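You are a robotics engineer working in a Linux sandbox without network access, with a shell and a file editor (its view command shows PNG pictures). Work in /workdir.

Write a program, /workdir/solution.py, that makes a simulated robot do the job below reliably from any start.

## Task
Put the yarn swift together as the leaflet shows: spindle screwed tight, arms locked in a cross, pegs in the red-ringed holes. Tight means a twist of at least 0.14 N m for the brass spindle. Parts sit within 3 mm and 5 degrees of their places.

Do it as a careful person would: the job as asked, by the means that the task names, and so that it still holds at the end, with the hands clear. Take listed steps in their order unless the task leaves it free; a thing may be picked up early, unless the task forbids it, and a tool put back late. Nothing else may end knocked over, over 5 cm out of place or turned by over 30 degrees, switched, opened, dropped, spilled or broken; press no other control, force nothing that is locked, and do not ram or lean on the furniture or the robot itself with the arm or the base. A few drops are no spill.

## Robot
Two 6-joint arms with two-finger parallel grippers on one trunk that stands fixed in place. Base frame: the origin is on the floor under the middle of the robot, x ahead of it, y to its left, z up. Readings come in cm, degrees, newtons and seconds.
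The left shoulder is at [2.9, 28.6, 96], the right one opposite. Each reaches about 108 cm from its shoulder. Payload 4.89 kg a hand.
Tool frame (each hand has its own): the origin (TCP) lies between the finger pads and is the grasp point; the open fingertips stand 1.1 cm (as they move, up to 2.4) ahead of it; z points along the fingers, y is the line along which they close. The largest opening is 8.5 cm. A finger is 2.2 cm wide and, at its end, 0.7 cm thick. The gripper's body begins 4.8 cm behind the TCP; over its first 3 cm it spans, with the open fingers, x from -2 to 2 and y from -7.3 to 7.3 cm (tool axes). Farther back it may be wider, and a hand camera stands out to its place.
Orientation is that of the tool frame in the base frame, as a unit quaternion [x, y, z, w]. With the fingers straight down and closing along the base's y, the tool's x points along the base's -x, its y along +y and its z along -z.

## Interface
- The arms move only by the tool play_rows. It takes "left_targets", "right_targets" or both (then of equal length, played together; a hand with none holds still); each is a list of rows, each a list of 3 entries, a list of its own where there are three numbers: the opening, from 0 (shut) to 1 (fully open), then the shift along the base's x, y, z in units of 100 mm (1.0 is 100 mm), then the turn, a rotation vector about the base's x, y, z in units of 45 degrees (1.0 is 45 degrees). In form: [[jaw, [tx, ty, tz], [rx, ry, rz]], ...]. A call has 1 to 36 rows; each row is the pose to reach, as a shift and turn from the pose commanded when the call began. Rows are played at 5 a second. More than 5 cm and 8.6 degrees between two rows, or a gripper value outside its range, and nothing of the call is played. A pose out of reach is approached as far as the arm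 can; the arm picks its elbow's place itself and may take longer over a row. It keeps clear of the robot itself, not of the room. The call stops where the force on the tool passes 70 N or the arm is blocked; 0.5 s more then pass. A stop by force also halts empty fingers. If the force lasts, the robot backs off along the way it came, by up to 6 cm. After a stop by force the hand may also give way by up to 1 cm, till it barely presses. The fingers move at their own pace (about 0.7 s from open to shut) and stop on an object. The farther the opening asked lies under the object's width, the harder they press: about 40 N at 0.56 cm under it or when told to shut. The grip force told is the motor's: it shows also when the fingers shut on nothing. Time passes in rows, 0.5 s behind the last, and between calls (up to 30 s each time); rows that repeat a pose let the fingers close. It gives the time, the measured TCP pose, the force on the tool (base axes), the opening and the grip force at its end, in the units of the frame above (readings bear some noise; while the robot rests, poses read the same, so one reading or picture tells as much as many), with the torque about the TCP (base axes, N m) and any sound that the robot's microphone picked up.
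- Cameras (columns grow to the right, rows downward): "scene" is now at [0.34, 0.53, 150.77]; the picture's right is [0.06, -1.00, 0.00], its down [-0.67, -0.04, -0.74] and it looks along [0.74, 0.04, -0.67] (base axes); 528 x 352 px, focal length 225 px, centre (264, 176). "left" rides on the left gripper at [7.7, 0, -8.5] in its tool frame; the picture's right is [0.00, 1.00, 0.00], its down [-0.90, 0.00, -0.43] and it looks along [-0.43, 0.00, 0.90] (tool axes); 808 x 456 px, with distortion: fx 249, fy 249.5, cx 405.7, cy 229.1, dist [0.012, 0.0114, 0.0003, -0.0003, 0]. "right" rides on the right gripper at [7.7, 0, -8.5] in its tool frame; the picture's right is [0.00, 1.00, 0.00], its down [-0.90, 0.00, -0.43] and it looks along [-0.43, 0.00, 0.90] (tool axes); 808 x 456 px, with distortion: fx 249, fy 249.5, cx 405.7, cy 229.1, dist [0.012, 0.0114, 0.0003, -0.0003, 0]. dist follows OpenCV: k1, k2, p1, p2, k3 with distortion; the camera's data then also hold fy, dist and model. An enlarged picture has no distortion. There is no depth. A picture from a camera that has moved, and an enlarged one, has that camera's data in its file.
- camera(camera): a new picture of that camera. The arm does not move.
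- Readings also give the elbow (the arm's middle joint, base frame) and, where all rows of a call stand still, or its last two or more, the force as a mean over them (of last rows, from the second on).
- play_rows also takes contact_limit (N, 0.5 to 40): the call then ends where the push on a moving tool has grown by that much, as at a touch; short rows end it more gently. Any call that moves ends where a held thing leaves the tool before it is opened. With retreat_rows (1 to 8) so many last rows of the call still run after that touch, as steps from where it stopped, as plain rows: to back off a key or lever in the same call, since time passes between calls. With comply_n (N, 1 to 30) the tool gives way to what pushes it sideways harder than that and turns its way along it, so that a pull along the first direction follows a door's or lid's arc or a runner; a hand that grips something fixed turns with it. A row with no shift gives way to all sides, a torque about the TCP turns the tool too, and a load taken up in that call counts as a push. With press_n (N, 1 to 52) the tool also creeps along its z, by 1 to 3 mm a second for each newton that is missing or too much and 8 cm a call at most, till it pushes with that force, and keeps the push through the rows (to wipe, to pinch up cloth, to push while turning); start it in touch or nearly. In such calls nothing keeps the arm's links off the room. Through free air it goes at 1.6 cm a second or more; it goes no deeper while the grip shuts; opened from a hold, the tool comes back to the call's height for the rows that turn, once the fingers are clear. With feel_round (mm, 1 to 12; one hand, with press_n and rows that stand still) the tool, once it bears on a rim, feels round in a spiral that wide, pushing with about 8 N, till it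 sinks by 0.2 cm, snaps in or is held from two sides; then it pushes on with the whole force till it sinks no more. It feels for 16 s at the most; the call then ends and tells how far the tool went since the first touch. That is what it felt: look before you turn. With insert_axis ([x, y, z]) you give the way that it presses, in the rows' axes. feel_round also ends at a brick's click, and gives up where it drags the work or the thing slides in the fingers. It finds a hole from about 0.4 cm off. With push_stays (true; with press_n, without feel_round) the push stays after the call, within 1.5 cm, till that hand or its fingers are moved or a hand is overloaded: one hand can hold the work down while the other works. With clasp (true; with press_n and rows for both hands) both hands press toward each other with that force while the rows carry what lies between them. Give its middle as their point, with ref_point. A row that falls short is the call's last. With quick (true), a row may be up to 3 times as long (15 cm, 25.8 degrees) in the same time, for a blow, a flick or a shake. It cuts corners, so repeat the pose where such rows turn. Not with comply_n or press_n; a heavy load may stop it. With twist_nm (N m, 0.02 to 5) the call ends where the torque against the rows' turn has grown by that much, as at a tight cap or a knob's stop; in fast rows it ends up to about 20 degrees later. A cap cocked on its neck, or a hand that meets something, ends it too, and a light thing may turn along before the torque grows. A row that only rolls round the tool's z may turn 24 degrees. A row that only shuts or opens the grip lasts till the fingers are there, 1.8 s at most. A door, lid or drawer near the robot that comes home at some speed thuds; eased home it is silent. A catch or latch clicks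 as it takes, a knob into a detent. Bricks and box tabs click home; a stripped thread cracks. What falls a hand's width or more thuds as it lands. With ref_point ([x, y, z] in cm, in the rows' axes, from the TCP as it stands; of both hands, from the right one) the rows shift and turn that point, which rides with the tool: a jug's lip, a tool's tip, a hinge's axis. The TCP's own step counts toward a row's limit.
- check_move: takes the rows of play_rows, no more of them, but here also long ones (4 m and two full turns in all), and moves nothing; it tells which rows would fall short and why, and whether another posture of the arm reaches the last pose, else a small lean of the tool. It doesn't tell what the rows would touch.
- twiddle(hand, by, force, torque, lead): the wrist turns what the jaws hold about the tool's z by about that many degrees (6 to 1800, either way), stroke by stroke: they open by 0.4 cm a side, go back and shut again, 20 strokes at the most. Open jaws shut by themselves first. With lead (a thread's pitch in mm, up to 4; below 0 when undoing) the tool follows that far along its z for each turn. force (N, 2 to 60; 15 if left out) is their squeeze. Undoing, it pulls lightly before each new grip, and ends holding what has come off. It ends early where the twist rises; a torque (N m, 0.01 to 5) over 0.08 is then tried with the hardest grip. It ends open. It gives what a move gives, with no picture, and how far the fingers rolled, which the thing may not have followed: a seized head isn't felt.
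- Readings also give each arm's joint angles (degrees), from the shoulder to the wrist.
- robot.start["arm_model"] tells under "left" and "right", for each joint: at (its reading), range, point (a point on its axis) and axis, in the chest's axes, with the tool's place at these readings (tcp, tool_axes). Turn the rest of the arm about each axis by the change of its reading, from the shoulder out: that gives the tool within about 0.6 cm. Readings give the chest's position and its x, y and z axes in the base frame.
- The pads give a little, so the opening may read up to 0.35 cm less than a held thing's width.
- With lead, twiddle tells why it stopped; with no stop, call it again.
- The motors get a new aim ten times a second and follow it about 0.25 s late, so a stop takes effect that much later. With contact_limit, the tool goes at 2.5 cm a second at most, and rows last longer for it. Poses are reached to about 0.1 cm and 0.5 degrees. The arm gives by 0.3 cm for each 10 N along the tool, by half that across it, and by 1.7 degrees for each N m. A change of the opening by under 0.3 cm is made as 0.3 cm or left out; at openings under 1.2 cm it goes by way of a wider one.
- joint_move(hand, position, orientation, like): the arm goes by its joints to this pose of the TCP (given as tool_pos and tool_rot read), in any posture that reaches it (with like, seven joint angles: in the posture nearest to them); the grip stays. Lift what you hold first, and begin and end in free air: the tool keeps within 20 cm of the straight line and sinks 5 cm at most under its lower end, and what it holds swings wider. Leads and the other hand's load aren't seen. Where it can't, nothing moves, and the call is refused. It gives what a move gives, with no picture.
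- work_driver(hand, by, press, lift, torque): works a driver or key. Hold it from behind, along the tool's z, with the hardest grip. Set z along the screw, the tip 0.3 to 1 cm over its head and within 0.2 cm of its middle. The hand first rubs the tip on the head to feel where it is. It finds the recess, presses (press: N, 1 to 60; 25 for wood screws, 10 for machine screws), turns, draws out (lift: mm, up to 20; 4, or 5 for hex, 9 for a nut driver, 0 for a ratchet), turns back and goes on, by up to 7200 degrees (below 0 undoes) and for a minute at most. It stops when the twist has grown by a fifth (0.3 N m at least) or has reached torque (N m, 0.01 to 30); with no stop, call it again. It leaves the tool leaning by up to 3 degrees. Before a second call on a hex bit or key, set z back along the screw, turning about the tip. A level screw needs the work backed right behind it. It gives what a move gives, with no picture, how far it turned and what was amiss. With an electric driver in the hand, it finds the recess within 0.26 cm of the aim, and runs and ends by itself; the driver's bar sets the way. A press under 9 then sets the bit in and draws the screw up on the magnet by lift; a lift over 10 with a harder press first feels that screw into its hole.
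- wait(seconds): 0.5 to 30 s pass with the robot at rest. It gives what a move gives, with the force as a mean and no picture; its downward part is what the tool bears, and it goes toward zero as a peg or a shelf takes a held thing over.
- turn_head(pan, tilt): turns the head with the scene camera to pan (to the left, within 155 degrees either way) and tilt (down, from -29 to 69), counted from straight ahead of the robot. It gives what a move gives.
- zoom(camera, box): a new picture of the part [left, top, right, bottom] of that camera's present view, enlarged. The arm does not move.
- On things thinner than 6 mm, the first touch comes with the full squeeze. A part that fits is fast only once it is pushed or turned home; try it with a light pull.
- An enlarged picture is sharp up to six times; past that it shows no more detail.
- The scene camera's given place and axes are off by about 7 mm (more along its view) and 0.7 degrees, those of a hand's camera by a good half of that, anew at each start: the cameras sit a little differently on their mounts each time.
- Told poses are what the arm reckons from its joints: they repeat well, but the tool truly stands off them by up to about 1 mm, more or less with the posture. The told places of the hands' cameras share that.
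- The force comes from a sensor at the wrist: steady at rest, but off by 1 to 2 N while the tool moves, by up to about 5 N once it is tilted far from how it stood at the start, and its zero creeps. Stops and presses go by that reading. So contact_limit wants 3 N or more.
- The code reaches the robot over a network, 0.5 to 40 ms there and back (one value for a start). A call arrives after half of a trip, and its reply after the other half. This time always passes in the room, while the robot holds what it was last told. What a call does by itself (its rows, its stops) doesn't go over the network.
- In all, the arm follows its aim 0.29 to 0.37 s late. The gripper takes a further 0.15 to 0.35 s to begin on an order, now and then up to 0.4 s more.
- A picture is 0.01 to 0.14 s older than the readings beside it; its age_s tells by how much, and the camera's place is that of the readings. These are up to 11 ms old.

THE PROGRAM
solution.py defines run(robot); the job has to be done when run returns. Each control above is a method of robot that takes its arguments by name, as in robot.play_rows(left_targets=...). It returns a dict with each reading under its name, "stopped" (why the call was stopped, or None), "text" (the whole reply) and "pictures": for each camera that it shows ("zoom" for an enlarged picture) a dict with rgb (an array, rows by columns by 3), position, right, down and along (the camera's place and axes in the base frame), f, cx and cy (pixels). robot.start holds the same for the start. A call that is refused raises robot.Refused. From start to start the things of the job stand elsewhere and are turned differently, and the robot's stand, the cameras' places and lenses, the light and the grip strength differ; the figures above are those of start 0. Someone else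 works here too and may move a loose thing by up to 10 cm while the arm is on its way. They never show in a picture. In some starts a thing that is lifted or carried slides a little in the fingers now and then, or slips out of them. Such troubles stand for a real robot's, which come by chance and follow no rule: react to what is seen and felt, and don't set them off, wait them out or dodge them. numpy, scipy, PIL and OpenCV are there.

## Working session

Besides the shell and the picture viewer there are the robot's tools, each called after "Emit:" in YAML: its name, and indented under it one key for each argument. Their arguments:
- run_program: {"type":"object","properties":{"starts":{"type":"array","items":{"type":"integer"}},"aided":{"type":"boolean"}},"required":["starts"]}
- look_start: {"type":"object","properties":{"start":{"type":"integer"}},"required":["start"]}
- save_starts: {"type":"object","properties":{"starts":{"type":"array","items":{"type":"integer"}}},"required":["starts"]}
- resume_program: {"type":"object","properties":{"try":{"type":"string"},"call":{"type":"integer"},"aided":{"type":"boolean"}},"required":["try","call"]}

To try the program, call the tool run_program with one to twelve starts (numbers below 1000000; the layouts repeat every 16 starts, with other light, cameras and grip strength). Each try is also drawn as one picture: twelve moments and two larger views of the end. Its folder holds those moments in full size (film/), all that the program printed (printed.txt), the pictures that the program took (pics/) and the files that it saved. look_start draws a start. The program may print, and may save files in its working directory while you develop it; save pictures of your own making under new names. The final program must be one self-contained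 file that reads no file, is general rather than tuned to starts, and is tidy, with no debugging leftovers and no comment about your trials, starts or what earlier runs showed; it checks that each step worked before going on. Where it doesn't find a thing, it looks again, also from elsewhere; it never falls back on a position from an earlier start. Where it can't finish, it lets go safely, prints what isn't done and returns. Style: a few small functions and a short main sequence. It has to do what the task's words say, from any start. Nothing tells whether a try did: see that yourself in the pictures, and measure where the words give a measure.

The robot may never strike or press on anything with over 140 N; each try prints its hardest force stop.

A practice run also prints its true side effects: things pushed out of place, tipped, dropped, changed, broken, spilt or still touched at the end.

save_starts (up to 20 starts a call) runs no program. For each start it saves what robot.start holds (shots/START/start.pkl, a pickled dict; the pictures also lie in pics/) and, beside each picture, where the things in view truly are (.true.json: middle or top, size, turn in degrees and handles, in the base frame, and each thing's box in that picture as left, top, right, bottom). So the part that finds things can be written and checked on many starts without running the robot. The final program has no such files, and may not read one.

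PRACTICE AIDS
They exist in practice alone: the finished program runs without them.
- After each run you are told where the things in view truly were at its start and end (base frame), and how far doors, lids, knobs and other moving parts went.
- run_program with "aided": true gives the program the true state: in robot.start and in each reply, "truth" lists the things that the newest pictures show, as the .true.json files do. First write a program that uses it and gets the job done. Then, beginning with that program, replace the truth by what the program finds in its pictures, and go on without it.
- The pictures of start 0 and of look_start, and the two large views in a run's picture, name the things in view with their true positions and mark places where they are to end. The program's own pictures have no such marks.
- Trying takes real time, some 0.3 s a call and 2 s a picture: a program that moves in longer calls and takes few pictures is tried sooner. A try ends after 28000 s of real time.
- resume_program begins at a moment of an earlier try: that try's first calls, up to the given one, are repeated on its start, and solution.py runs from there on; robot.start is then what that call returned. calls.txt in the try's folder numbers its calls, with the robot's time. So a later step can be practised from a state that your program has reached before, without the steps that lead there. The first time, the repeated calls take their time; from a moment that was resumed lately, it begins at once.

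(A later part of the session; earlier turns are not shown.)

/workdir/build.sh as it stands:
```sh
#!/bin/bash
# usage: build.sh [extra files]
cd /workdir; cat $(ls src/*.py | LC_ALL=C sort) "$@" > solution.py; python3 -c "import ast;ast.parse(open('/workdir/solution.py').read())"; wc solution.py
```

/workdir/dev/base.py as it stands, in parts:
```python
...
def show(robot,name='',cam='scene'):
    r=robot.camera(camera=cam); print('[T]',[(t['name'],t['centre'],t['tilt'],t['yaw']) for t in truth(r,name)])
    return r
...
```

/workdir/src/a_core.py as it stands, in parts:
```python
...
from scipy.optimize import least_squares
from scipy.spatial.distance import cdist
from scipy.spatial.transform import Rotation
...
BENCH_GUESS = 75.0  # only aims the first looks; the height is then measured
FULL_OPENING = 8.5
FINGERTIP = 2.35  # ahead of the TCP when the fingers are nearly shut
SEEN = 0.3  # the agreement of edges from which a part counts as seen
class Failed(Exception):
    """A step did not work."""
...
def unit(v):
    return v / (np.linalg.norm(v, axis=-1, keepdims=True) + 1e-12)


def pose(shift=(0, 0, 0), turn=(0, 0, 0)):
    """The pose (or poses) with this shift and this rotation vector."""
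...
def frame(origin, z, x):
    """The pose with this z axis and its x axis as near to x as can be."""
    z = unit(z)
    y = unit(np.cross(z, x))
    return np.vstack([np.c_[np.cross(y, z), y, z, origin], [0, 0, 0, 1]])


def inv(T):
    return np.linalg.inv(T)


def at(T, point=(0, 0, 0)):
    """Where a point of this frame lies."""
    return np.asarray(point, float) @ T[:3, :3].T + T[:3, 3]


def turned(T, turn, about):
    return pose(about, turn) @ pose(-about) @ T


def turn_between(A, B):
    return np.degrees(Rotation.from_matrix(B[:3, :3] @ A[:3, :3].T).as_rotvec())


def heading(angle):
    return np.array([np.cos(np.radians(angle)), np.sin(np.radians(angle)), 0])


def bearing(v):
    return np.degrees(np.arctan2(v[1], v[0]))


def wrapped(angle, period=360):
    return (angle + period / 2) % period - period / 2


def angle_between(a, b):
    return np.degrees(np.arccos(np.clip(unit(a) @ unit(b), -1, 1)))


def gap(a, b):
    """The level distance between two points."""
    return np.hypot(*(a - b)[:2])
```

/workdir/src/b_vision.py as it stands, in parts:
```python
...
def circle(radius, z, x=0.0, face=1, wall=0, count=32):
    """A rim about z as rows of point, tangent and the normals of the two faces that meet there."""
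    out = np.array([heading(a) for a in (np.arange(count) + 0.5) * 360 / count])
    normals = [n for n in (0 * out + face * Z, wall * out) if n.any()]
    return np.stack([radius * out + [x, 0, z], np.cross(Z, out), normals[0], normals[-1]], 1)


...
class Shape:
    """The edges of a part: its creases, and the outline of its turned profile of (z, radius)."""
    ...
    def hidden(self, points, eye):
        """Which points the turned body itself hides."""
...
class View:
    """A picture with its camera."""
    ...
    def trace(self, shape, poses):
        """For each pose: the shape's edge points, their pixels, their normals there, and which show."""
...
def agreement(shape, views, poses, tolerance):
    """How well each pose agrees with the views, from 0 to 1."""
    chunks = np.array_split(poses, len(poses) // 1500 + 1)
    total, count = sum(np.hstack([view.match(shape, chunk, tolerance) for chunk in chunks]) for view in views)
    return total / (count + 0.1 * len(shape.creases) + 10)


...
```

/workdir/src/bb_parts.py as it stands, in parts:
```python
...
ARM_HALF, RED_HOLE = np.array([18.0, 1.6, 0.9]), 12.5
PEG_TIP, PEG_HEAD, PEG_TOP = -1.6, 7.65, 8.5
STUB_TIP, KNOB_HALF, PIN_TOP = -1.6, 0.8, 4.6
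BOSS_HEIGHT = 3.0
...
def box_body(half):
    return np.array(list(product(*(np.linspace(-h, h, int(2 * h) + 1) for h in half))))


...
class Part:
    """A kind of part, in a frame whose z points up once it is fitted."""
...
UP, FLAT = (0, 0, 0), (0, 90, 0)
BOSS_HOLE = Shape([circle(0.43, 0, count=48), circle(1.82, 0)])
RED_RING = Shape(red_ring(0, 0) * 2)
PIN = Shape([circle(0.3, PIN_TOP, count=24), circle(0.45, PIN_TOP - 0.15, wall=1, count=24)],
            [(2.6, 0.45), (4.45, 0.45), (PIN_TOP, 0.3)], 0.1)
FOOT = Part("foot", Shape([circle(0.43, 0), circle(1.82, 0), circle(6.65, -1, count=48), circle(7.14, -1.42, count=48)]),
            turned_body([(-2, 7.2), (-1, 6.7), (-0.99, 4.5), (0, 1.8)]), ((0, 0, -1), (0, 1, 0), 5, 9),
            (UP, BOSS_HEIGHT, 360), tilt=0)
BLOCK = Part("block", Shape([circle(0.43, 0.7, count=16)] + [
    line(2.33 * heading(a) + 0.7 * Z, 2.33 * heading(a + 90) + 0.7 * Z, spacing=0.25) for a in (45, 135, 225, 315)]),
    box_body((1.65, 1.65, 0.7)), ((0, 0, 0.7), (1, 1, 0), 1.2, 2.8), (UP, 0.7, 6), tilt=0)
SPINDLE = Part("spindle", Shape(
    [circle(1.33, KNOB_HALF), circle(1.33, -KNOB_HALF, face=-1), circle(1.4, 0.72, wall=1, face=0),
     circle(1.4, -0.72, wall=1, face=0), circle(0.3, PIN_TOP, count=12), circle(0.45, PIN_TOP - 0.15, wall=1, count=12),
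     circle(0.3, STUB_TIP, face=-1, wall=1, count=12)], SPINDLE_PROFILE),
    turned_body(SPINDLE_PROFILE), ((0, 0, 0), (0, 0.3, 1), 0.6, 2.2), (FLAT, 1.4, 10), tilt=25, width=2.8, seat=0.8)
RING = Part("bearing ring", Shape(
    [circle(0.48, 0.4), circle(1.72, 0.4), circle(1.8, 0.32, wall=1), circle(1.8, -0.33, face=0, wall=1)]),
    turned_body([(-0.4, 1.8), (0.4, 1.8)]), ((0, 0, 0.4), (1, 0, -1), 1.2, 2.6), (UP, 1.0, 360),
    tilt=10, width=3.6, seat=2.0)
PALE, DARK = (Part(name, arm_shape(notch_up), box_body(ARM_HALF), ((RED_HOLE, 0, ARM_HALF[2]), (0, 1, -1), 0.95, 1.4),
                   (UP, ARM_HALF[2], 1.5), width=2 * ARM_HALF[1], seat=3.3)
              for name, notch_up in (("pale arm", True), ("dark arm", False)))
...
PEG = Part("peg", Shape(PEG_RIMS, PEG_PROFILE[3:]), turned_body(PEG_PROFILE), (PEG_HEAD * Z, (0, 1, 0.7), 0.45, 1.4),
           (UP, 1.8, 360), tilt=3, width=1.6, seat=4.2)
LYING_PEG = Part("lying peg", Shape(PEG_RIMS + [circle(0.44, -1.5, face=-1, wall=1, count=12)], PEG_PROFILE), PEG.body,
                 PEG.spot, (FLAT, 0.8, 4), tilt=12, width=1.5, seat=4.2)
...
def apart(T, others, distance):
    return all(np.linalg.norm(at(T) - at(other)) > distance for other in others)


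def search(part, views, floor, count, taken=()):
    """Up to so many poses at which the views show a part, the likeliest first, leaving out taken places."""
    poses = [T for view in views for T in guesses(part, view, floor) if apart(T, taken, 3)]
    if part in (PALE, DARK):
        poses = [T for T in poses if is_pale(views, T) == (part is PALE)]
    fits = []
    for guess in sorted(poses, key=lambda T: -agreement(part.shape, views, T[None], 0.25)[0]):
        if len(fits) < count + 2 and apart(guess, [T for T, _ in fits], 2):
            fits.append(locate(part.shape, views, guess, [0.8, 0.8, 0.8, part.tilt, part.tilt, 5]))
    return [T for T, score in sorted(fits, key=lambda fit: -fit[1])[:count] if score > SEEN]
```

```bash
cd /workdir; python3 - <<'EOF'
p='src/bb_parts.py'; s=open(p).read()
a=s.index('PIN = Shape('); b=s.index('FOOT = Part(')
s=s[:a]+s[b:]
s=s.replace("BOSS_HOLE = Shape([circle(0.43, 0, count=48), circle(1.82, 0)])","BOSS, BOSS_HOLE = Shape([circle(0.43, 0), circle(1.82, 0)]), Shape([circle(0.43, 0, count=48)])")
a=s.index('    fits = []\n    for guess in sorted(poses')
s=s[:a]+'''    fits, found = [], []
    for guess in sorted(poses, key=lambda T: -agreement(part.shape, views, T[None], 0.25)[0]):
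        if len(fits) < count + 3 and apart(guess, [T for T, _ in fits], 1.5):
            fits.append(locate(part.shape, views, guess, [0.8, 0.8, 0.8, part.tilt, part.tilt, 5]))
    for T, score in sorted(fits, key=lambda fit: -fit[1]):
        if score > SEEN and apart(T, found, 2.5):
            found.append(T)
    return found[:count]
'''
open(p,'w').write(s)
p='src/a_core.py'; s=open(p).read()
s=s.replace('''def turn_between''','''def raised(T, by):
    return pose(by * Z) @ T


def turn_between''')
open(p,'w').write(s)
EOF
cat > src/c_hand.py <<'EOF'


# ---------------------------------------------------------------- hands

def camera_pose(picture):
    return frame(picture["position"], np.array(picture["along"]), np.array(picture["right"]))


def hand_boxes(opening):
    """One half of the hand as boxes (low and high corner), from the fingertip back to the camera."""
    w = opening / 2
    return np.array([[(-1.1, w, 0.3), (1.1, w + 0.8, FINGERTIP)], [(-1.1, w, -1.6), (1.1, w + 1.5, 0.3)],
                     [(-2, 0, -4.8), (2, w + 3, -1.6)], [(-2, 0, -7.8), (2, 6.3 + w / 4, -4.8)],
                     [(-4, 0, -25), (4, 6.3, -7.8)], [(4, 0, -12.5), (10.5, 2.6, -6.3)]])


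def corners(boxes):
    half = np.array([corner for box in boxes for corner in product(*box.T)])
    return np.r_[half, half * [1, -1, 1]]


def clearance(T, opening, points):
    """The room between the hand at a pose and the nearest of some points."""
    seen, boxes = at(inv(T), points), hand_boxes(opening)
    seen = np.c_[seen[:, 0], np.abs(seen[:, 1]), seen[:, 2]][np.linalg.norm(seen, axis=1) < 22, None]
    outside = np.maximum(np.maximum(boxes[:, 0] - seen, seen - boxes[:, 1]), 0)
    return np.sqrt((outside ** 2).sum(2).min(initial=100))


def backed_off(T, by):
    """A tool pose drawn back upwards, in the plane of the finger pads."""
    return pose(by * unit(Z - T[2, 1] * T[:3, 1])) @ T


class Hand:
    """One arm with its gripper and its camera."""

    UPPER_ARM, FOREARM, OFFSET, WRIST, TOOL = 42.5, 39.2, 13.4, 10.0, 24.2

    def __init__(self, robot, side):
        self.robot, self.side, self.sign = robot, side, 1 if side == "left" else -1
        self.base = np.add(robot.start["chest position"], robot.start["arm_model"][side]["point"][0])
        self.read(robot.start)
        self.jaw = 1.0
        self.lens = robot.start["pictures"][side]
        self.mount, self.mount_error = inv(self.pose) @ camera_pose(self.lens), np.eye(4)
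        self.home = self.upright(self.base + [49, -2 * self.sign, 6])
        self.boss_level = None  # the height of the boss as this hand reckons it
        self.part = self.held = self.taken_at = None  # what it holds, its pose in the tool frame, where it was taken

    def read(self, reply):
        self.pose = np.eye(4)
        self.pose[:3, :3] = Rotation.from_quat(reply[self.side + "_tool_rot"]).as_matrix()
        self.pose[:3, 3] = reply[self.side + "_tool_pos"]
        self.width = reply[self.side + "_gripper_width"]
        return reply

    def posture(self, T):
        """The reach to spare, the wrist's roll and the height of the forearm's end at a tool pose."""
        wrist = at(T, -self.TOOL * Z) - self.base
        swing = np.degrees(np.arcsin(self.OFFSET / max(np.hypot(*wrist[:2]), self.OFFSET)))
        across = heading(bearing(wrist) + self.sign * swing + 90)
        link = unit(np.cross(T[:3, 2], across))
        end = wrist - self.WRIST * link
        spare = self.UPPER_ARM + self.FOREARM - np.linalg.norm(end - (end @ across) * across)
        return spare, bearing([-link @ T[:3, 0], link @ T[:3, 1]]), end[2] + self.base[2]

    def outward(self, point):
        """The level direction in which the arm stretches to get to a point."""
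        way = point - self.base
        return heading(bearing(way) + self.sign * np.degrees(self.OFFSET / np.hypot(*way[:2])))

    def upright(self, point, roll=0):
        """Fingers down at a point; with no roll the camera is on the robot's side."""
        return frame(point, -Z, -heading(bearing(self.outward(point)) + roll))

    def drawn_in(self, T, spare=1.0):
        """The pose, drawn towards the shoulder until it is within reach."""
        while self.posture(T)[0] < spare and gap(at(T), self.base) > 50:
            T = pose(-0.25 * self.outward(at(T))) @ T
        return T

    def route(self, start, end):
        """The shift and turn between two poses, turning the way round that the wrist allows, and poses on the way."""
        shift, turn = at(end) - at(start), turn_between(start, end)
        for turn in (turn, turn - 360 * unit(turn)):
            poses = [pose(f * shift) @ turned(start, f * turn, at(start)) for f in np.linspace(0, 1, 20)]
            if np.linalg.norm(turn) < 20 or np.abs(np.diff([self.posture(T)[1] for T in poses])).max() < 180:
                break
        return shift, turn, poses

    def play(self, shifts, turns, **options):
        """Plays shifts and turns from the present pose. Tells whether they were stopped."""
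        rows = [[self.jaw, (s / 10).tolist(), (t / 45).tolist()] for s, t in zip(shifts, turns)]
        return bool(self.read(self.robot.play_rows(**{self.side + "_targets": rows}, **options))["stopped"])

    def stay(self, **options):
        return self.play(np.zeros((4, 3)), np.zeros((4, 3)), **options)

    def glide(self, T, step=3.0, **options):
        """Moves in a straight line. Tells whether it was stopped."""
        shift, turn, _ = self.route(self.pose, T)
        count = int(max(np.linalg.norm(shift) / step, np.linalg.norm(turn) / 5.3)) + 2
        eased = np.r_[(1 - np.cos(np.linspace(0, np.pi, count + 1))) / 2, 1]
        for first in range(0, count + 1, 36):
            part = (eased[first + 1:first + 37] - eased[first])[:, None]
            if self.play(part * shift, part * turn, **options):
                return True
        return False

    def go(self, T, within=0.5):
        """Moves through free air, and once more if it ends farther off than that."""
        for _ in range(2):
            if np.linalg.norm(at(T) - at(self.pose)) > within or np.linalg.norm(turn_between(self.pose, T)) > 10 * within:
                if self.glide(T, 2.0 if self.part else 3.0):
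                    raise Failed(f"the {self.side} hand was stopped on its way")

    def touch(self, T, limit=4):
        """Moves slowly, and ends at a touch. Tells how far short it fell."""
        self.glide(T, 0.6, contact_limit=limit)
        return np.linalg.norm(at(T) - at(self.pose))

    def open_to(self, width):
        self.jaw, self.part = min(width / FULL_OPENING, 1.0), None
        if abs(self.width - width) > 0.3:
            self.stay()

    def grip(self, part, held, width):
        """Shuts the fingers, and makes sure by their width that they hold the part."""
        self.jaw = 0.0
        self.stay()
        if abs(self.width - width) > 0.35:
            self.open_to(max(self.width, width) + 1.2)
            raise Failed(f"the fingers did not close on the {part.name}")
        self.part, self.held = part, held

    def look(self, points):
        """An enlarged picture of these points."""
        lens, size = self.lens, np.array(self.lens["rgb"].shape[1::-1])
        seen = at(inv(self.pose @ self.mount @ self.mount_error), points)
        pixels = seen[:, :2] / np.maximum(seen[:, 2:], 1) * lens["f"] + [lens["cx"], lens["cy"]]
        low, high = (np.clip(p, 0, size * [1, 0.72]) for p in (pixels.min(0) - 15, pixels.max(0) + 15))
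        half = size / 2 * np.clip(max((high - low) / size), 1 / 6, 0.8)
        middle = np.clip((low + high) / 2, half, size - half)
        box = [int(v) for v in np.r_[middle - half, middle + half]]
        return View(self.robot.zoom(camera=self.side, box=box)["pictures"]["zoom"], self.mount_error)

    def check_hold(self):
        """Measures how the part sits in the fingers, where it can slide and pivot between the pads."""
        guess = self.pose @ self.held
        view = self.look(at(guess, self.part.body))
        for spread in ([0.5, 0.1, 0.6, 1, 6, 1], [1.5, 0.1, 1.5, 1, 25, 1]):
            T, score = locate(self.part.shape, [view], guess, spread, self.pose @ pose(Z))
            if score > SEEN and self.width > 0.5:
                self.held = inv(self.pose) @ T
                return
        raise Failed(f"the {self.part.name} does not sit well in the fingers")
EOF
cat > src/d_bench.py <<'EOF'


# ---------------------------------------------------------------- the work place

STATIONS = [(80, 42), (80, 24), (82, 6)]
MORE_STATIONS = [(68, 48), (68, 26), (68, 4), (86, 56), (88, 30)]
CALIBRATION_VIEWS = [  # back, aside, up, roll, lean outwards, lean sideways
    (12, 0, 20, -90, 0, 0), (8, 0, 11, -160, 0, 0), (8, 0, 11, -80, 0, 0), (8, 0, 11, 0, 0, 0), (8, 0, 11, 80, 0, 0),
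    (8, 0, 11, 160, 0, 0), (5, 7, 10, 0, 10, 15), (4, 0, 10, 0, 25, 0), (5, -7, 10, 0, 10, -15)]


class Bench:
    """Both hands, and what they know of the things on the bench."""

    def __init__(self, robot):
        self.robot, self.hands = robot, [Hand(robot, "left"), Hand(robot, "right")]
        self.floor, self.boss = BENCH_GUESS, None
        self.loose = []  # (part, pose) of what lies about
        self.fitted = {}  # poses of spindle, ring and arms on the foot
        self.pegged = set()  # numbers of the red holes that hold a peg
        self.solid = []  # points of the peg rack, and of whatever else the fingers have met

    def other(self, hand):
        return self.hands[hand is self.hands[0]]

    def nearest(self, point):
        return min(self.hands, key=lambda hand: gap(hand.base, point))

    def seat(self, part, yaw=0, hand=None):
        """The pose of a part on the foot's axis."""
        return pose([*self.boss[:2], (hand.boss_level if hand else self.boss[2]) + part.seat], yaw * Z)

    def yaw(self, part):
        return bearing(self.fitted[part][:3, 0])

    def hole(self, number, hand=None):
        """The pose of a peg in one of the red holes."""
        return self.seat(PEG, self.yaw(PALE) + 90 * number, hand) @ pose(RED_HOLE * X)

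    def obstacles(self, without=None):
        things = [(part, T) for part, T in self.loose if T is not without] + list(self.fitted.items())
        things += [(PEG, self.hole(number)) for number in self.pegged]
        if self.boss is not None:
            things.append((FOOT, pose(self.boss)))
        return np.concatenate([np.zeros((1, 3)), *self.solid] + [at(T, part.body) for part, T in things])

    def move(self, hand, goal, alone=True):
        """Takes a hand and its load to a pose, no higher than it needs to pass over everything."""
        if alone:
            self.park(self.other(hand))
        stops, outline = [hand.pose, goal], corners(hand_boxes(hand.width))
        if hand.part:
            load = at(hand.held, hand.part.body)
            outline = np.r_[outline, load[::3]]
            overhang = max(at(hand.pose, load)[:, 0].max() - self.boss[0] - ARM_HALF[0], 0)
            stops[1:1] = [pose(-overhang * X) @ hand.pose, hand.drawn_in(pose(at(goal) - at(hand.pose)) @ hand.pose)]
        swept = np.concatenate([at(T, outline) - T[2, 3] * Z for ends in zip(stops, stops[1:]) for T in hand.route(*ends)[2]])
        things = self.obstacles()
        pairs = cKDTree(swept[:, :2]).sparse_distance_matrix(cKDTree(things[:, :2]), 3.0, output_type="ndarray")
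        height = (things[pairs["j"], 2] - swept[pairs["i"], 2]).max(initial=self.floor + 2 - swept[:, 2].min())
        height += 1.5 if hand.part else 3
        for T in stops:
            hand.go(hand.drawn_in(raised(T, height - T[2, 3]), 0.3) if T[2, 3] < height else T)
        hand.go(goal)

    def park(self, hand):
        if gap(at(hand.pose), at(hand.home)) > 2:
            self.move(hand, hand.home, alone=False)

    def view_from(self, hand, T, points):
        """A picture from this pose, or from as much higher and nearer as things and reach demand."""
        things = self.obstacles()
        while clearance(hand.drawn_in(T), FULL_OPENING, things) < 3:
            T = raised(T, 1)
        hand.open_to(FULL_OPENING)
        self.move(hand, hand.drawn_in(T))
        return hand.look(points)

    def overview(self, hand, stations):
        views = []
        for x, y in stations:
            T = frame([x, y * hand.sign, self.floor + 25], -Z, -X)
            T = turned(T, -8 * Y, at(T))
            views.append(self.view_from(hand, T, at(T, box_body((12, 32, 0)) + 25 * Z)))
        return views

    def inspect(self, part, guess, spread, hand=None):
        """The pose of a part from two close views, or None where it is not there."""
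        body = at(guess, part.body)
        top = np.array([*body.mean(0)[:2], body[:, 2].max()])
        hand = hand or self.nearest(top)
        out = hand.outward(top)
        views = [self.view_from(hand, hand.upright(top - 5 * out + side * np.cross(Z, out) + 8 * Z), body)
                 for side in (4, -4)]
        T, score = locate(part.shape, views, guess, spread)
        return T if score > SEEN else None

    def find_foot(self):
        views = []
        for stations, hand in product((STATIONS[2:], STATIONS[:2] + MORE_STATIONS), self.hands):
            views += self.overview(hand, stations)
            for T in search(FOOT, views, self.floor, 1):
                self.boss = at(T)
                return
        raise Failed("the foot is not to be seen")

    def calibrate(self, hand):
        """Works out how a hand's camera really sits, from views of the hole in the boss from all round."""
        out = hand.outward(self.boss)
        across, sights = np.cross(Z, out), []
        for back, aside, up, roll, lean, sway in CALIBRATION_VIEWS:
            T = hand.upright(self.boss - back * out + aside * across + up * Z, roll)
            view = self.view_from(hand, turned(T, -lean * across - sway * out, at(T)), self.boss + box_body((2, 2, 0)))
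            T, score = locate(BOSS, [view], pose(self.boss), [2, 2, 1.5, 0, 0, 0])
            if score > SEEN:
                T, _ = locate(BOSS_HOLE, [view], T, [0.1, 0.1, 0, 0, 0, 0])
                sights.append((view.told, unit(at(inv(view.pose), at(T)))))

        def misses(x):
            off = [np.cross(ray, at(inv(told @ pose(x[3:6], x[6:])), x[:3])) for told, ray in sights]
            return np.r_[np.ravel(off) / 0.02, x[3:] / 0.45]

        fit = least_squares(misses, np.r_[self.boss, np.zeros(6)], loss="soft_l1", f_scale=2)
        if (np.linalg.norm(fit.fun[:-6].reshape(-1, 3), axis=1) < 4).sum() < len(CALIBRATION_VIEWS) - 1:
            raise Failed("the views of the foot do not agree")
        self.boss, hand.boss_level, hand.mount_error = fit.x[:3], fit.x[2], pose(fit.x[3:6], fit.x[6:])
        self.floor = hand.boss_level - BOSS_HEIGHT

    def survey(self, stations=STATIONS):
        """Looks over the bench for the foot and for everything that is not on it yet."""
        views = [view for hand in self.hands for view in self.overview(hand, stations)]
        for T in search(FOOT, views, self.floor, 1):
            self.boss[:2] = at(T)[:2]
        for part in self.fitted:
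            self.fitted[part] = self.seat(part, self.yaw(part))
            if part in (PALE, DARK):
                self.fitted[part], _ = locate(part.shape, views, self.fitted[part], [1, 1, 0.3, 0, 0, 90])
        self.loose, pegs = [], 4 - len(self.pegged)
        for part in (BLOCK, SPINDLE, RING, PALE, DARK, PEG, LYING_PEG):
            count = pegs if part in (PEG, LYING_PEG) else int(part not in self.fitted)
            taken = [pose(self.boss)] + [self.hole(number) for number in self.pegged]
            found = search(part, views, self.floor, count, taken) if count else []
            self.loose += [(part, T) for T in found]
            if part is PEG:
                pegs -= len(found)
                self.solid += [at(pose(at(T) - 0.7 * Z), BLOCK.body) for T in found]
EOF
cat > src/e_grips.py <<'EOF'


# ---------------------------------------------------------------- taking and placing

def holds(points, pitches, depth):
    """Tool poses in a part's frame, closing along its y, with a point that far ahead of the TCP.

    With no pitch the fingers point down and the camera is towards x; a pitch above zero lowers the camera.
    """
    return [pose(point, pitch * Y) @ pose(turn=180 * X) @ pose(-depth * Z) for point in points for pitch in pitches]


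ARM_GRIPS = holds(np.outer((4.5, 6.5, 8.5, 10.5), -X), (0, -12, 12, -24), 1.6), 180, (0, 5, -5, 10, -10)
GRIPS = {  # holds, the step in which they can go round the part's z, skews about its x that the squeeze takes out
    SPINDLE: (holds([(0, 0, 0)], (90, 78, 102), 1.0), 10, (0, 12, -12)),
    RING: (holds([(0, 0, 0)], (0, -12, -24), 1.8), 15, (0,)),
    PALE: ARM_GRIPS,
    DARK: ARM_GRIPS,
    PEG: (holds([PEG_HEAD * Z], (0, -8, -16, -24, -30, 12), 0.3), 15, (0,)),
    LYING_PEG: (holds([5 * Z], (35, 45, 55), 1.5), 10, (0,)),
}
SPARE_OPENING = 1.2


def strain(bench, hand, T, opening, things):
    """How awkward a tool pose is, for its lean, roll, reach and tight room."""
    lean = angle_between(T[:3, 2], -Z)
    if lean > 58:
        return np.inf
    spare, roll, forearm = hand.posture(T)
    spare = min(spare, hand.posture(raised(T, 5))[0])
    if spare < 0.3 or abs(roll) > 168 or forearm < bench.floor + 13:
        return np.inf
    return (lean / 25) ** 2 + (roll / 150) ** 2 + 0.5 / spare + 1 / (clearance(T, opening, things) + 0.1)


def plan(bench, part, T, goals, hands):
    """The easiest way to take a part at T and bring it to one of the goals, which are (cost, pose).

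    Returns the hand, its pose for the grip, the part's pose in it and the goal.
    """
    grips, step, skews = GRIPS[part]
    opening, things = part.width + SPARE_OPENING, bench.obstacles(without=T)
    tips, bottom = corners(hand_boxes(opening)[:1]), at(T, part.body)[:, 2].min()
    best, least = None, np.inf
    for hand, hold in product(hands, grips):
        placing, goal = min(((cost + strain(bench, hand, goal @ hold, opening, things), goal) for cost, goal in goals),
                            key=lambda option: option[0], default=(0, None))
        placing += (hold[0, 3] / 8) ** 2
        for spin, skew in product(range(0, 360, step), skews) if placing < least else ():
            aligned = T @ pose(turn=spin * Z) @ pose(turn=skew * X)
            lift = max(bottom + 0.12 - at(aligned @ hold, tips)[:, 2].min(), 0)
            tool = raised(aligned @ hold, lift)
            cost = placing + lift + abs(skew) / 8 + strain(bench, hand, tool, opening, things)
            if cost < least:
                best, least = (hand, tool, inv(tool) @ aligned, goal), cost
    if best is None:
        raise Failed(f"no hand can bring the {part.name} to its place")
    return best


def pick(bench, part, goals, hands=None):
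    """Takes a loose part in a grip that suits one of the goals. Returns the hand and that goal."""
    places = [T for kind, T in bench.loose if kind is part]
    if not places:
        raise Failed(f"the {part.name} is not to be seen")
    T = bench.inspect(part, places[0], [1.2, 1.2, 0.8, part.tilt, part.tilt, 6])
    bench.loose = [(kind, place) for kind, place in bench.loose if place is not places[0]]
    if T is None:
        raise Failed(f"the {part.name} is no longer where it was")
    bench.loose.append((part, T))
    hand, tool, held, goal = plan(bench, part, T, goals, hands or bench.hands)
    hand.open_to(part.width + SPARE_OPENING)
    bench.move(hand, backed_off(tool, 5))
    now, score = locate(part.shape, [hand.look(at(T, part.body))], T, [0.8, 0.8, 0.1, 0, 0, 3 * (part.rest[2] < 360)])
    if score < SEEN:
        raise Failed(f"the {part.name} is no longer where it was")
    tool = now @ inv(T) @ tool
    hand.go(backed_off(tool, 3), 0.05)
    if hand.touch(tool, 5) > 0.4:
        bench.solid.append(at(hand.pose, corners(hand_boxes(hand.width)[:1])))
        raise Failed(f"something is in the way of the fingers at the {part.name}")
    hand.grip(part, held, part.width)
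    hand.taken_at = hand.pose
    bench.loose.pop()
    hand.go(raised(hand.pose, 2.5))
    return hand, goal


def lower(bench, hand, goal, rise, aim):
    """Brings the held part down to its goal from that far above. Tells whether it got there.

    aim(hand, goal) corrects the goal by a look at it, taken with the part held aside.
    """
    things = bench.obstacles()
    above = raised(goal, rise) @ inv(hand.held)
    aside = min((above @ pose(side * Y) for side in (4.5, -4.5)), key=lambda T: strain(bench, hand, T, hand.width, things))
    bench.move(hand, hand.drawn_in(aside, 0.3))
    goal = aim(bench, hand, goal)
    hand.go(raised(goal, rise) @ inv(hand.held))
    hand.check_hold()
    hand.go(raised(goal, rise) @ inv(hand.held), 0.02)
    if hand.touch(raised(goal, -0.1) @ inv(hand.held)) < 0.5:
        return goal
    hand.go(raised(hand.pose, rise))
    return None


def let_go(hand):
    hand.open_to(hand.width + SPARE_OPENING)
    hand.go(hand.drawn_in(backed_off(hand.pose, 5), 0.2))
EOF
cat > src/f_steps.py <<'EOF'


# ---------------------------------------------------------------- the steps of the leaflet

PITCH_MM, TIGHT = 1.0, 0.22
RESTS_ON = {RING: SPINDLE, PALE: RING, DARK: PALE}


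def aim_at_axis(bench, hand, goal):
    """The goal, set over the middle of what the held part goes on, and across the pale arm."""
    below = RESTS_ON.get(hand.part, FOOT)
    guess = bench.seat(below, bench.yaw(PALE) if below is PALE else 0, hand)
    view = hand.look(at(guess, box_body((2, 2, 0)) if below is FOOT else below.body))
    spread = [0.7, 0.7, 0.1, 0, 0, 15 * (below is PALE)]
    T, score = locate(BOSS if below is FOOT else below.shape, [view], guess, spread)
    if score < SEEN:
        raise Failed(f"the {below.name} is not where it was")
    if below is PALE:
        bench.fitted[PALE] = T
        goal = turned(goal, wrapped(bench.yaw(PALE) + 90 - bearing(goal[:3, 0]), 180) * Z, at(goal))
    return pose((at(T) - at(goal)) * [1, 1, 0]) @ goal


def aim_at_hole(bench, hand, goal):
    """The goal, set on the red ring."""
    guess = pose(at(goal))
    T, score = locate(RED_RING, [hand.look(at(guess, box_body((2.5, 2.5, 0))))], guess, [2, 2, 0.2, 0, 0, 0])
    if score < SEEN:
        raise Failed("the red ring is not where it was")
    return pose(at(T) - at(goal)) @ goal


def set_down(bench, hand, goal, rise, aim):
    for _ in range(3):
        reached = lower(bench, hand, goal, rise, aim)
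        if reached is not None:
            return reached
    raise Failed(f"the {hand.part.name} does not go down into its place")


def sits(bench, part, seat, hand=None, sag=0.25):
    """Whether a close look shows a part level and in its seat; the arms of the cross are noted anew."""
    T = bench.inspect(part, seat, [0.8, 0.8, 1.0, 6, 6, 10], hand)
    if T is None or gap(at(T), at(seat)) > 0.3 or abs(T[2, 3] - seat[2, 3]) > sag or angle_between(T[:3, 2], Z) > 4:
        return False
    if part is not PEG:
        bench.fitted[part] = T
    return True


def prepare(bench):
    bench.find_foot()
    for hand in bench.hands:
        if hand.boss_level is None:
            bench.calibrate(hand)
    bench.survey()


def hand_over(bench, giver, taker):
    """Passes the spindle on, so that the taker holds it by the end of its pin."""
    meeting = frame(bench.boss + [-5, -12 * taker.sign, 8], np.array([0, taker.sign, 1]), np.array([0, -taker.sign, 1]))
    bench.move(giver, meeting @ inv(giver.held))
    taker.open_to(3)
    grip = frame(at(meeting, 3.9 * Z), -meeting[:3, 2], -X)
    bench.move(taker, grip @ pose(-7 * Z), alone=False)
    giver.check_hold()
    giver.go(meeting @ inv(giver.held), 0.05)
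    if taker.touch(grip, 6) > 0.3:
        raise Failed("the hands met at the hand-over")
    taker.grip(SPINDLE, inv(taker.pose) @ meeting, 0.9)
    giver.open_to(SPINDLE.width + 2)
    giver.go(giver.pose @ pose(-8 * Z))


def catch_thread(hand):
    """Gives the spindle its first turn without letting go. Tells whether it then withstands a light pull."""
    hand.stay(press_n=8, feel_round=3)
    lever = at(hand.pose) - at(hand.pose @ hand.held)
    turns = np.outer(np.linspace(-8, -288, 36), Z)
    hand.play(pose(turn=turns)[:, :3, :3] @ lever - lever, turns, press_n=6, twist_nm=0.15)
    return hand.touch(raised(hand.pose, 0.6), 3) > 0.25


def start_spindle(bench):
    taker = max(bench.hands, key=lambda hand: min(hand.posture(hand.upright(bench.boss + 9 * Z))[0], 1) + hand.sign / 9)
    giver, _ = pick(bench, SPINDLE, [], [bench.other(taker)])
    hand_over(bench, giver, taker)
    tip_on_boss = np.array([*bench.boss[:2], taker.boss_level - STUB_TIP])
    for _ in range(3):
        goal = frame(tip_on_boss, Z, (taker.upright(tip_on_boss, 145) @ taker.held)[:3, 0])
        set_down(bench, taker, goal, 2.0, aim_at_axis)
        if catch_thread(taker):
            bench.fitted[SPINDLE] = bench.seat(SPINDLE)
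            return let_go(taker)
    raise Failed("the thread does not catch")


def tighten_spindle(bench):
    hand = max(bench.hands, key=lambda hand: min(hand.posture(hand.upright(bench.boss + 9 * Z))[0], 1) + hand.sign / 9)
    T = bench.inspect(SPINDLE, raised(bench.seat(SPINDLE), 0.4), [0.5, 0.5, 0.8, 2, 2, 0], hand)
    if T is None:
        raise Failed("the spindle does not stand in the foot")
    grip = hand.upright(at(T) + 1.9 * Z)
    hand.open_to(SPINDLE.width + SPARE_OPENING)
    bench.move(hand, raised(grip, 5.5))
    if hand.touch(grip) > 0.3:
        raise Failed("something is in the way of the fingers at the knob")
    stop = None
    while not stop and hand.pose[2, 3] - FINGERTIP > hand.boss_level + 0.25:
        room = hand.pose[2, 3] - FINGERTIP - hand.boss_level - 0.15
        turn = min(3600 * room / PITCH_MM, 1800)
        stop = hand.read(bench.robot.twiddle(hand=hand.side, by=turn, force=20, torque=TIGHT, lead=PITCH_MM))["stopped"]
    let_go(hand)
    if "torque asked" not in (stop or "") or not sits(bench, SPINDLE, bench.seat(SPINDLE, 0, hand), hand, 0.15):
        raise Failed("the spindle is not tight on the boss")


def arm_goals(bench, part):
    """The ways an arm may lie on the pin: off the other loose parts, and with all holes in easy reach."""
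    if part is DARK:
        return [(0, bench.seat(DARK, bench.yaw(PALE) + turn)) for turn in (90, -90)]
    pegs = [at(T) for kind, T in bench.loose if kind is PEG]
    hand = bench.nearest(np.mean(pegs or [bench.boss], 0))
    best = bearing(bench.boss - hand.base) - 45 * hand.sign
    others = np.concatenate([np.zeros((1, 3))] + [at(T, kind.body) for kind, T in bench.loose if kind in (DARK, PEG)])
    goals = [(turn, bench.seat(PALE, best + turn + end)) for turn in range(-40, 41, 10) for end in (0, 180)]
    return [((turn / 25) ** 2 + 6 / (cdist(at(T, PALE.body)[:, :2], others[:, :2]).min() + 0.3), T) for turn, T in goals]


def slip_on(bench, part):
    """Puts the ring or an arm over the pin."""
    goals = [(0, bench.seat(RING, yaw)) for yaw in range(0, 360, 15)] if part is RING else arm_goals(bench, part)
    hand, goal = pick(bench, part, goals)
    rise = SPINDLE.seat + PIN_TOP + 1 - part.seat - part.body[:, 2].min()
    bench.fitted[part] = set_down(bench, hand, bench.seat(part, bearing(goal[:3, 0]), hand), rise, aim_at_axis)
    let_go(hand)
    if not sits(bench, part, bench.fitted.pop(part), hand):
        raise Failed(f"the {part.name} does not sit in its place")


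def set_peg(bench):
    """Puts a peg into the empty red hole that is farthest off."""
    part = PEG if any(kind is PEG for kind, _ in bench.loose) else LYING_PEG
    number = max(set(range(4)) - bench.pegged, key=lambda n: gap(at(bench.hole(n)), bench.hands[0].base))
    hand, goal = pick(bench, part, [(0, bench.hole(number) @ pose(turn=yaw * Z)) for yaw in range(0, 360, 15)])
    seat = set_down(bench, hand, raised(goal, hand.boss_level - bench.boss[2]), 2.6, aim_at_hole)
    bench.pegged.add(number)
    let_go(hand)
    if not sits(bench, PEG, seat, hand):
        bench.pegged.remove(number)
        raise Failed("the peg does not stand in its hole")


def tidy_up(bench):
    """Sets down what a hand still holds, and takes both hands away."""
    for hand in bench.hands:
        if hand.part and hand.width > 0.5 and hand.taken_at is not None:
            bench.move(hand, raised(hand.taken_at, 3), alone=False)
            hand.touch(raised(hand.taken_at, -0.5))
        hand.open_to(hand.width + SPARE_OPENING)
        bench.park(hand)


def attempt(bench, step, *arguments):
    for tries in range(4):
        try:
            if tries:
                tidy_up(bench)
                bench.survey()
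            step(bench, *arguments)
            return True
        except (Failed, bench.robot.Refused) as trouble:
            print(f"{step.__name__}: {trouble}")
    return False


def run(robot):
    bench = Bench(robot)
    steps = [(prepare,), (start_spindle,), (tighten_spindle,), (slip_on, RING), (slip_on, PALE), (slip_on, DARK)]
    for step in steps + [(set_peg,)] * 4:
        if not attempt(bench, *step):
            print("Not done")
            break
    tidy_up(bench)
EOF
sed -i 's/^from scipy.spatial.distance import cdist/from scipy.spatial import cKDTree\nfrom scipy.spatial.distance import cdist/' src/a_core.py
cat > dev/log.py <<'EOF'


# ---- development logging
import time as _time, sys as _sys, pickle as _pickle
np.set_printoptions(precision=2, suppress=True, linewidth=200)
_n = [0]; _last = {}
def _rgb(view):
    c = view.colour; l, a, b = c[..., 0], c[..., 1] / 1.5, c[..., 2] / 1.2
    g = l - (a - b) / 3
    return np.uint8(np.clip(np.exp(np.dstack([g - b, g, g + a])) - 25, 0, 255))
def _name(shape):
    for k, v in globals().items():
        if v is shape or (isinstance(v, Part) and v.shape is shape): return k
_locate = locate
def locate(shape, views, guess, spread, axes=None):
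    T, s = _locate(shape, views, guess, spread, axes)
    who = _sys._getframe(1).f_code.co_name
    if who in ('search',) or (who == 'calibrate' and s > 0.45): return T, s
    _n[0] += 1
    A = np.eye(4) if axes is None else axes
    print(f"  #{_n[0]} t{_last.get('t')} {who} {_name(shape)} score {s:.2f} at {at(T)} moved {A[:3,:3].T@(at(T)-at(guess))} turned {A[:3,:3].T@turn_between(guess,T)} pics {[v.no for v in views]}")
    ims = []
    for view in views[:2]:
        img = _rgb(view)
        pts, px, nr, sh = (a[0] for a in view.trace(shape, T[None]))
        sh = sh & ~shape.hidden(pts, at(inv(T), at(view.pose)))
        for p, n in zip(px[sh], nr[sh]):
            t = np.array([n[1], -n[0]]) * 2
            cv2.line(img, tuple(np.int32((p - t) * 16)), tuple(np.int32((p + t) * 16)), (255, 0, 255), 1, cv2.LINE_AA, 4)
        cv2.putText(img, f"{_n[0]} {who} {_name(shape)} {s:.2f}", (5, 28), 0, 1.0, (0, 255, 255), 2)
        ims.append(img)
    cv2.imwrite(f"fit{_n[0]:03d}.jpg", ims[-1], [1, 85])
    with open('fits.pkl', 'ab') as f:
        _pickle.dump((_n[0], who, _name(shape), [(v.no, v.err) for v in views], guess, spread, axes, T, s), f)
    return T, s
_vinit = View.__init__; _pics = [0]
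def _init(self, picture, err):
    _vinit(self, picture, err); _pics[0] += 1; self.no, self.err = _pics[0], err
View.__init__ = _init
_read = Hand.read
def _rd(self, reply):
    _last['t'] = reply.get('t'); r = _read(self, reply)
    if reply.get('stopped'):
        print(f"  t{reply.get('t')} {self.side} STOP at {at(self.pose)} w {self.width} F {reply[self.side+'_force']} T {reply[self.side+'_ft_torque']}: {reply['stopped'][:150]}")
    for line in reply.get('text', '').split('\n'):
        if any(k in line for k in ('sound', 'heard', 'rolled', 'first touch', 'short')): print('     ', line[:200])
    return r
Hand.read = _rd
def _wrap(owner, name, show):
    f = owner[name] if isinstance(owner, dict) else getattr(owner, name)
    def g(*a, **k):
        t = _time.process_time(); r = f(*a, **k)
        print(f"  t{_last.get('t')} {name} ({_time.process_time()-t:.1f}s): {show(a, r)}"); return r
    g.__name__ = name
    if isinstance(owner, dict): owner[name] = g
    else: setattr(owner, name, g)
_wrap(Bench, 'survey', lambda a, r: f"boss {a[0].boss} " + ' '.join(f"{p.name}{at(T)}" for p, T in a[0].loose))
_wrap(Bench, 'calibrate', lambda a, r: f"{a[1].side} boss {a[0].boss} err {at(a[1].mount_error)} {turn_between(np.eye(4),a[1].mount_error)}")
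_wrap(Hand, 'touch', lambda a, r: f"{a[0].side} short {r:.2f} at {at(a[0].pose)} miss {at(a[0].pose)-at(a[1])}")
_wrap(Hand, 'grip', lambda a, r: f"{a[0].side} {a[1].name} width {a[0].width}")
_wrap(globals(), 'plan', lambda a, r: f"{a[1].name} {r[0].side} tool {at(r[1])} z {r[1][:3,2]} posture {np.array(r[0].posture(r[1]))} held {at(r[2])} clear {clearance(r[1],a[1].width+1.2,a[0].obstacles(a[2])):.1f}" + ('' if r[3] is None else f" goal {at(r[3])} yaw {bearing(r[3][:3,0]):.0f} posture {np.array(r[0].posture(r[3]@inv(r[2])))}"))
_attempt = attempt
def attempt(bench, step, *a):
    print(f"== t{_last.get('t')} cpu {_time.process_time():.0f} {step.__name__} {[getattr(x,'name',x) for x in a]}")
    return _attempt(bench, step, *a)
EOF
./build.sh dev/log.py
```

```text
 1065  6676 51816 solution.py
```

Emit:
run_program:
  starts: [0]

```text
start 0: the program ran to its end; ended at 928 s after 398 calls; force stops 0; side effects: none; picture: runs/012_start0/film.png
truly, at the start (base frame, cm): bearing ring middle [77.5, -28.5, 76.3], turned -90.0 degrees; pale swift arm middle [96.9, 12.9, 76.0], turned -85.0 degrees; dark swift arm middle [94.5, -27.2, 76.0], turned 77.0 degrees; yarn peg middle [76.5, 38.0, 80.3], turned -90.0 degrees; yarn peg middle [76.5, 33.2, 80.3], turned -90.0 degrees; yarn peg middle [76.5, 28.4, 80.3], turned -90.0 degrees; yarn peg middle [76.5, 23.6, 80.3], turned -90.0 degrees; brass spindle middle [83.4, -23.3, 76.5], turned -53.0 degrees; swift foot middle [81.5, 3.0, 76.6], turned -90.0 degrees
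truly, at the end (base frame, cm): bearing ring middle [81.5, 3.0, 80.1], turned 177.0 degrees; pale swift arm middle [81.5, 3.0, 81.4], turned 87.0 degrees; dark swift arm middle [81.5, 3.0, 81.4], turned -3.0 degrees; yarn peg middle [76.5, 38.1, 80.3], turned -89.0 degrees; yarn peg middle [76.5, 33.2, 80.3], turned -90.0 degrees; yarn peg middle [76.5, 28.4, 80.3], turned -90.0 degrees; yarn peg middle [76.5, 23.6, 80.4], turned -87.0 degrees; brass spindle middle [81.5, 3.0, 80.4], turned 36.0 degrees
: the force on the tool changed by as much as was asked; the commanded pose now lies on the row's line, as far along as th
  t825.9 touch (0.0s): left short 0.50 at [76.54 23.51 84.84] miss [0.08 0.   0.49]
  #41 t857.0 survey PALE score 0.68 at [81.45  2.96 81.43] moved [-0.02  0.02  0.05] turned [  0.     0.   -89.93] pics [86, 87, 88, 89, 90, 91]
  #42 t857.0 survey DARK score 0.73 at [81.45  2.95 81.44] moved [-0.02  0.    0.05] turned [  0.     0.   -89.93] pics [86, 87, 88, 89, 90, 91]
  t857.0 survey (13.0s): boss [81.47  2.95 78.09] block[ 77.47 -20.07  75.8 ] peg[76.54 23.54 76.89] peg[76.55 38.04 76.85] peg[76.51 33.15 76.89] peg[76.5  28.33 76.87]
  #43 t878.3 inspect PEG score 0.74 at [76.52 23.52 76.89] moved [-0.01 -0.01  0.01] turned [-0.02 -0.2   3.35] pics [92, 93]
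  t878.3 plan (0.1s): peg left tool [76.51 23.43 84.82] z [-0.12  0.38 -0.92] posture [ 12.83  58.47 109.03] held [-3.11 -0.    7.29] clear 2.1 goal [93.96  2.32 82.29] yaw -48 posture [   3.6  -147.34  108.89]
  #44 t886.1 pick PEG score 0.41 at [76.57 23.54 76.91] moved [0.05 0.01 0.02] turned [0. 0. 0.] pics [94]
  t890.0 touch (0.0s): left short 0.09 at [76.53 23.45 84.75] miss [-0.03  0.01 -0.08]
  t892.0 grip (0.0s): left peg width 1.6
      left hand out of reach, approached as far as the arm can: row 5 (row 5: joint 3 at its end (1 is at the shoulder); short by 0.5 cm and 4.0 degrees)
      left hand out of reach, approached as far as the arm can: row 2 (row 2: joint 3 at its end (1 is at the shoulder); short by 0.3 cm and 2.0 degrees)
      left hand out of reach, approached as far as the arm can: row 4 (row 4: joint 3 at its end (1 is at the shoulder); short by 0.4 cm and 3.0 degrees)
      left hand out of reach, approached as far as the arm can: row 4 (row 4: joint 3 at its end (1 is at the shoulder); short by 0.4 cm and 3.0 degrees)
      left hand out of reach, approached as far as the arm can: row 3 (row 3: joint 3 at its end (1 is at the shoulder); short by 0.4 cm and 2.0 degrees)
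  #45 t909.0 aim_at_hole RED_RING score 0.00 at [93.96  2.32 82.31] moved [0. 0. 0.] turned [0. 0. 0.] pics [95]
set_peg: the red ring is not where it was
Not done
  t918.8 left STOP at [76.53 23.45 86.21] w 1.6 F [-0.4, -0.5, -1.2] T [0.1, -0.05, -0.06]: stopped in row 5 (left hand): the force on the tool changed by as much as was asked; the commanded pose now lies on the row's line, as far along as th
  t918.8 touch (0.0s): left short 1.95 at [76.53 23.45 86.21] miss [0.   0.   1.95]
```

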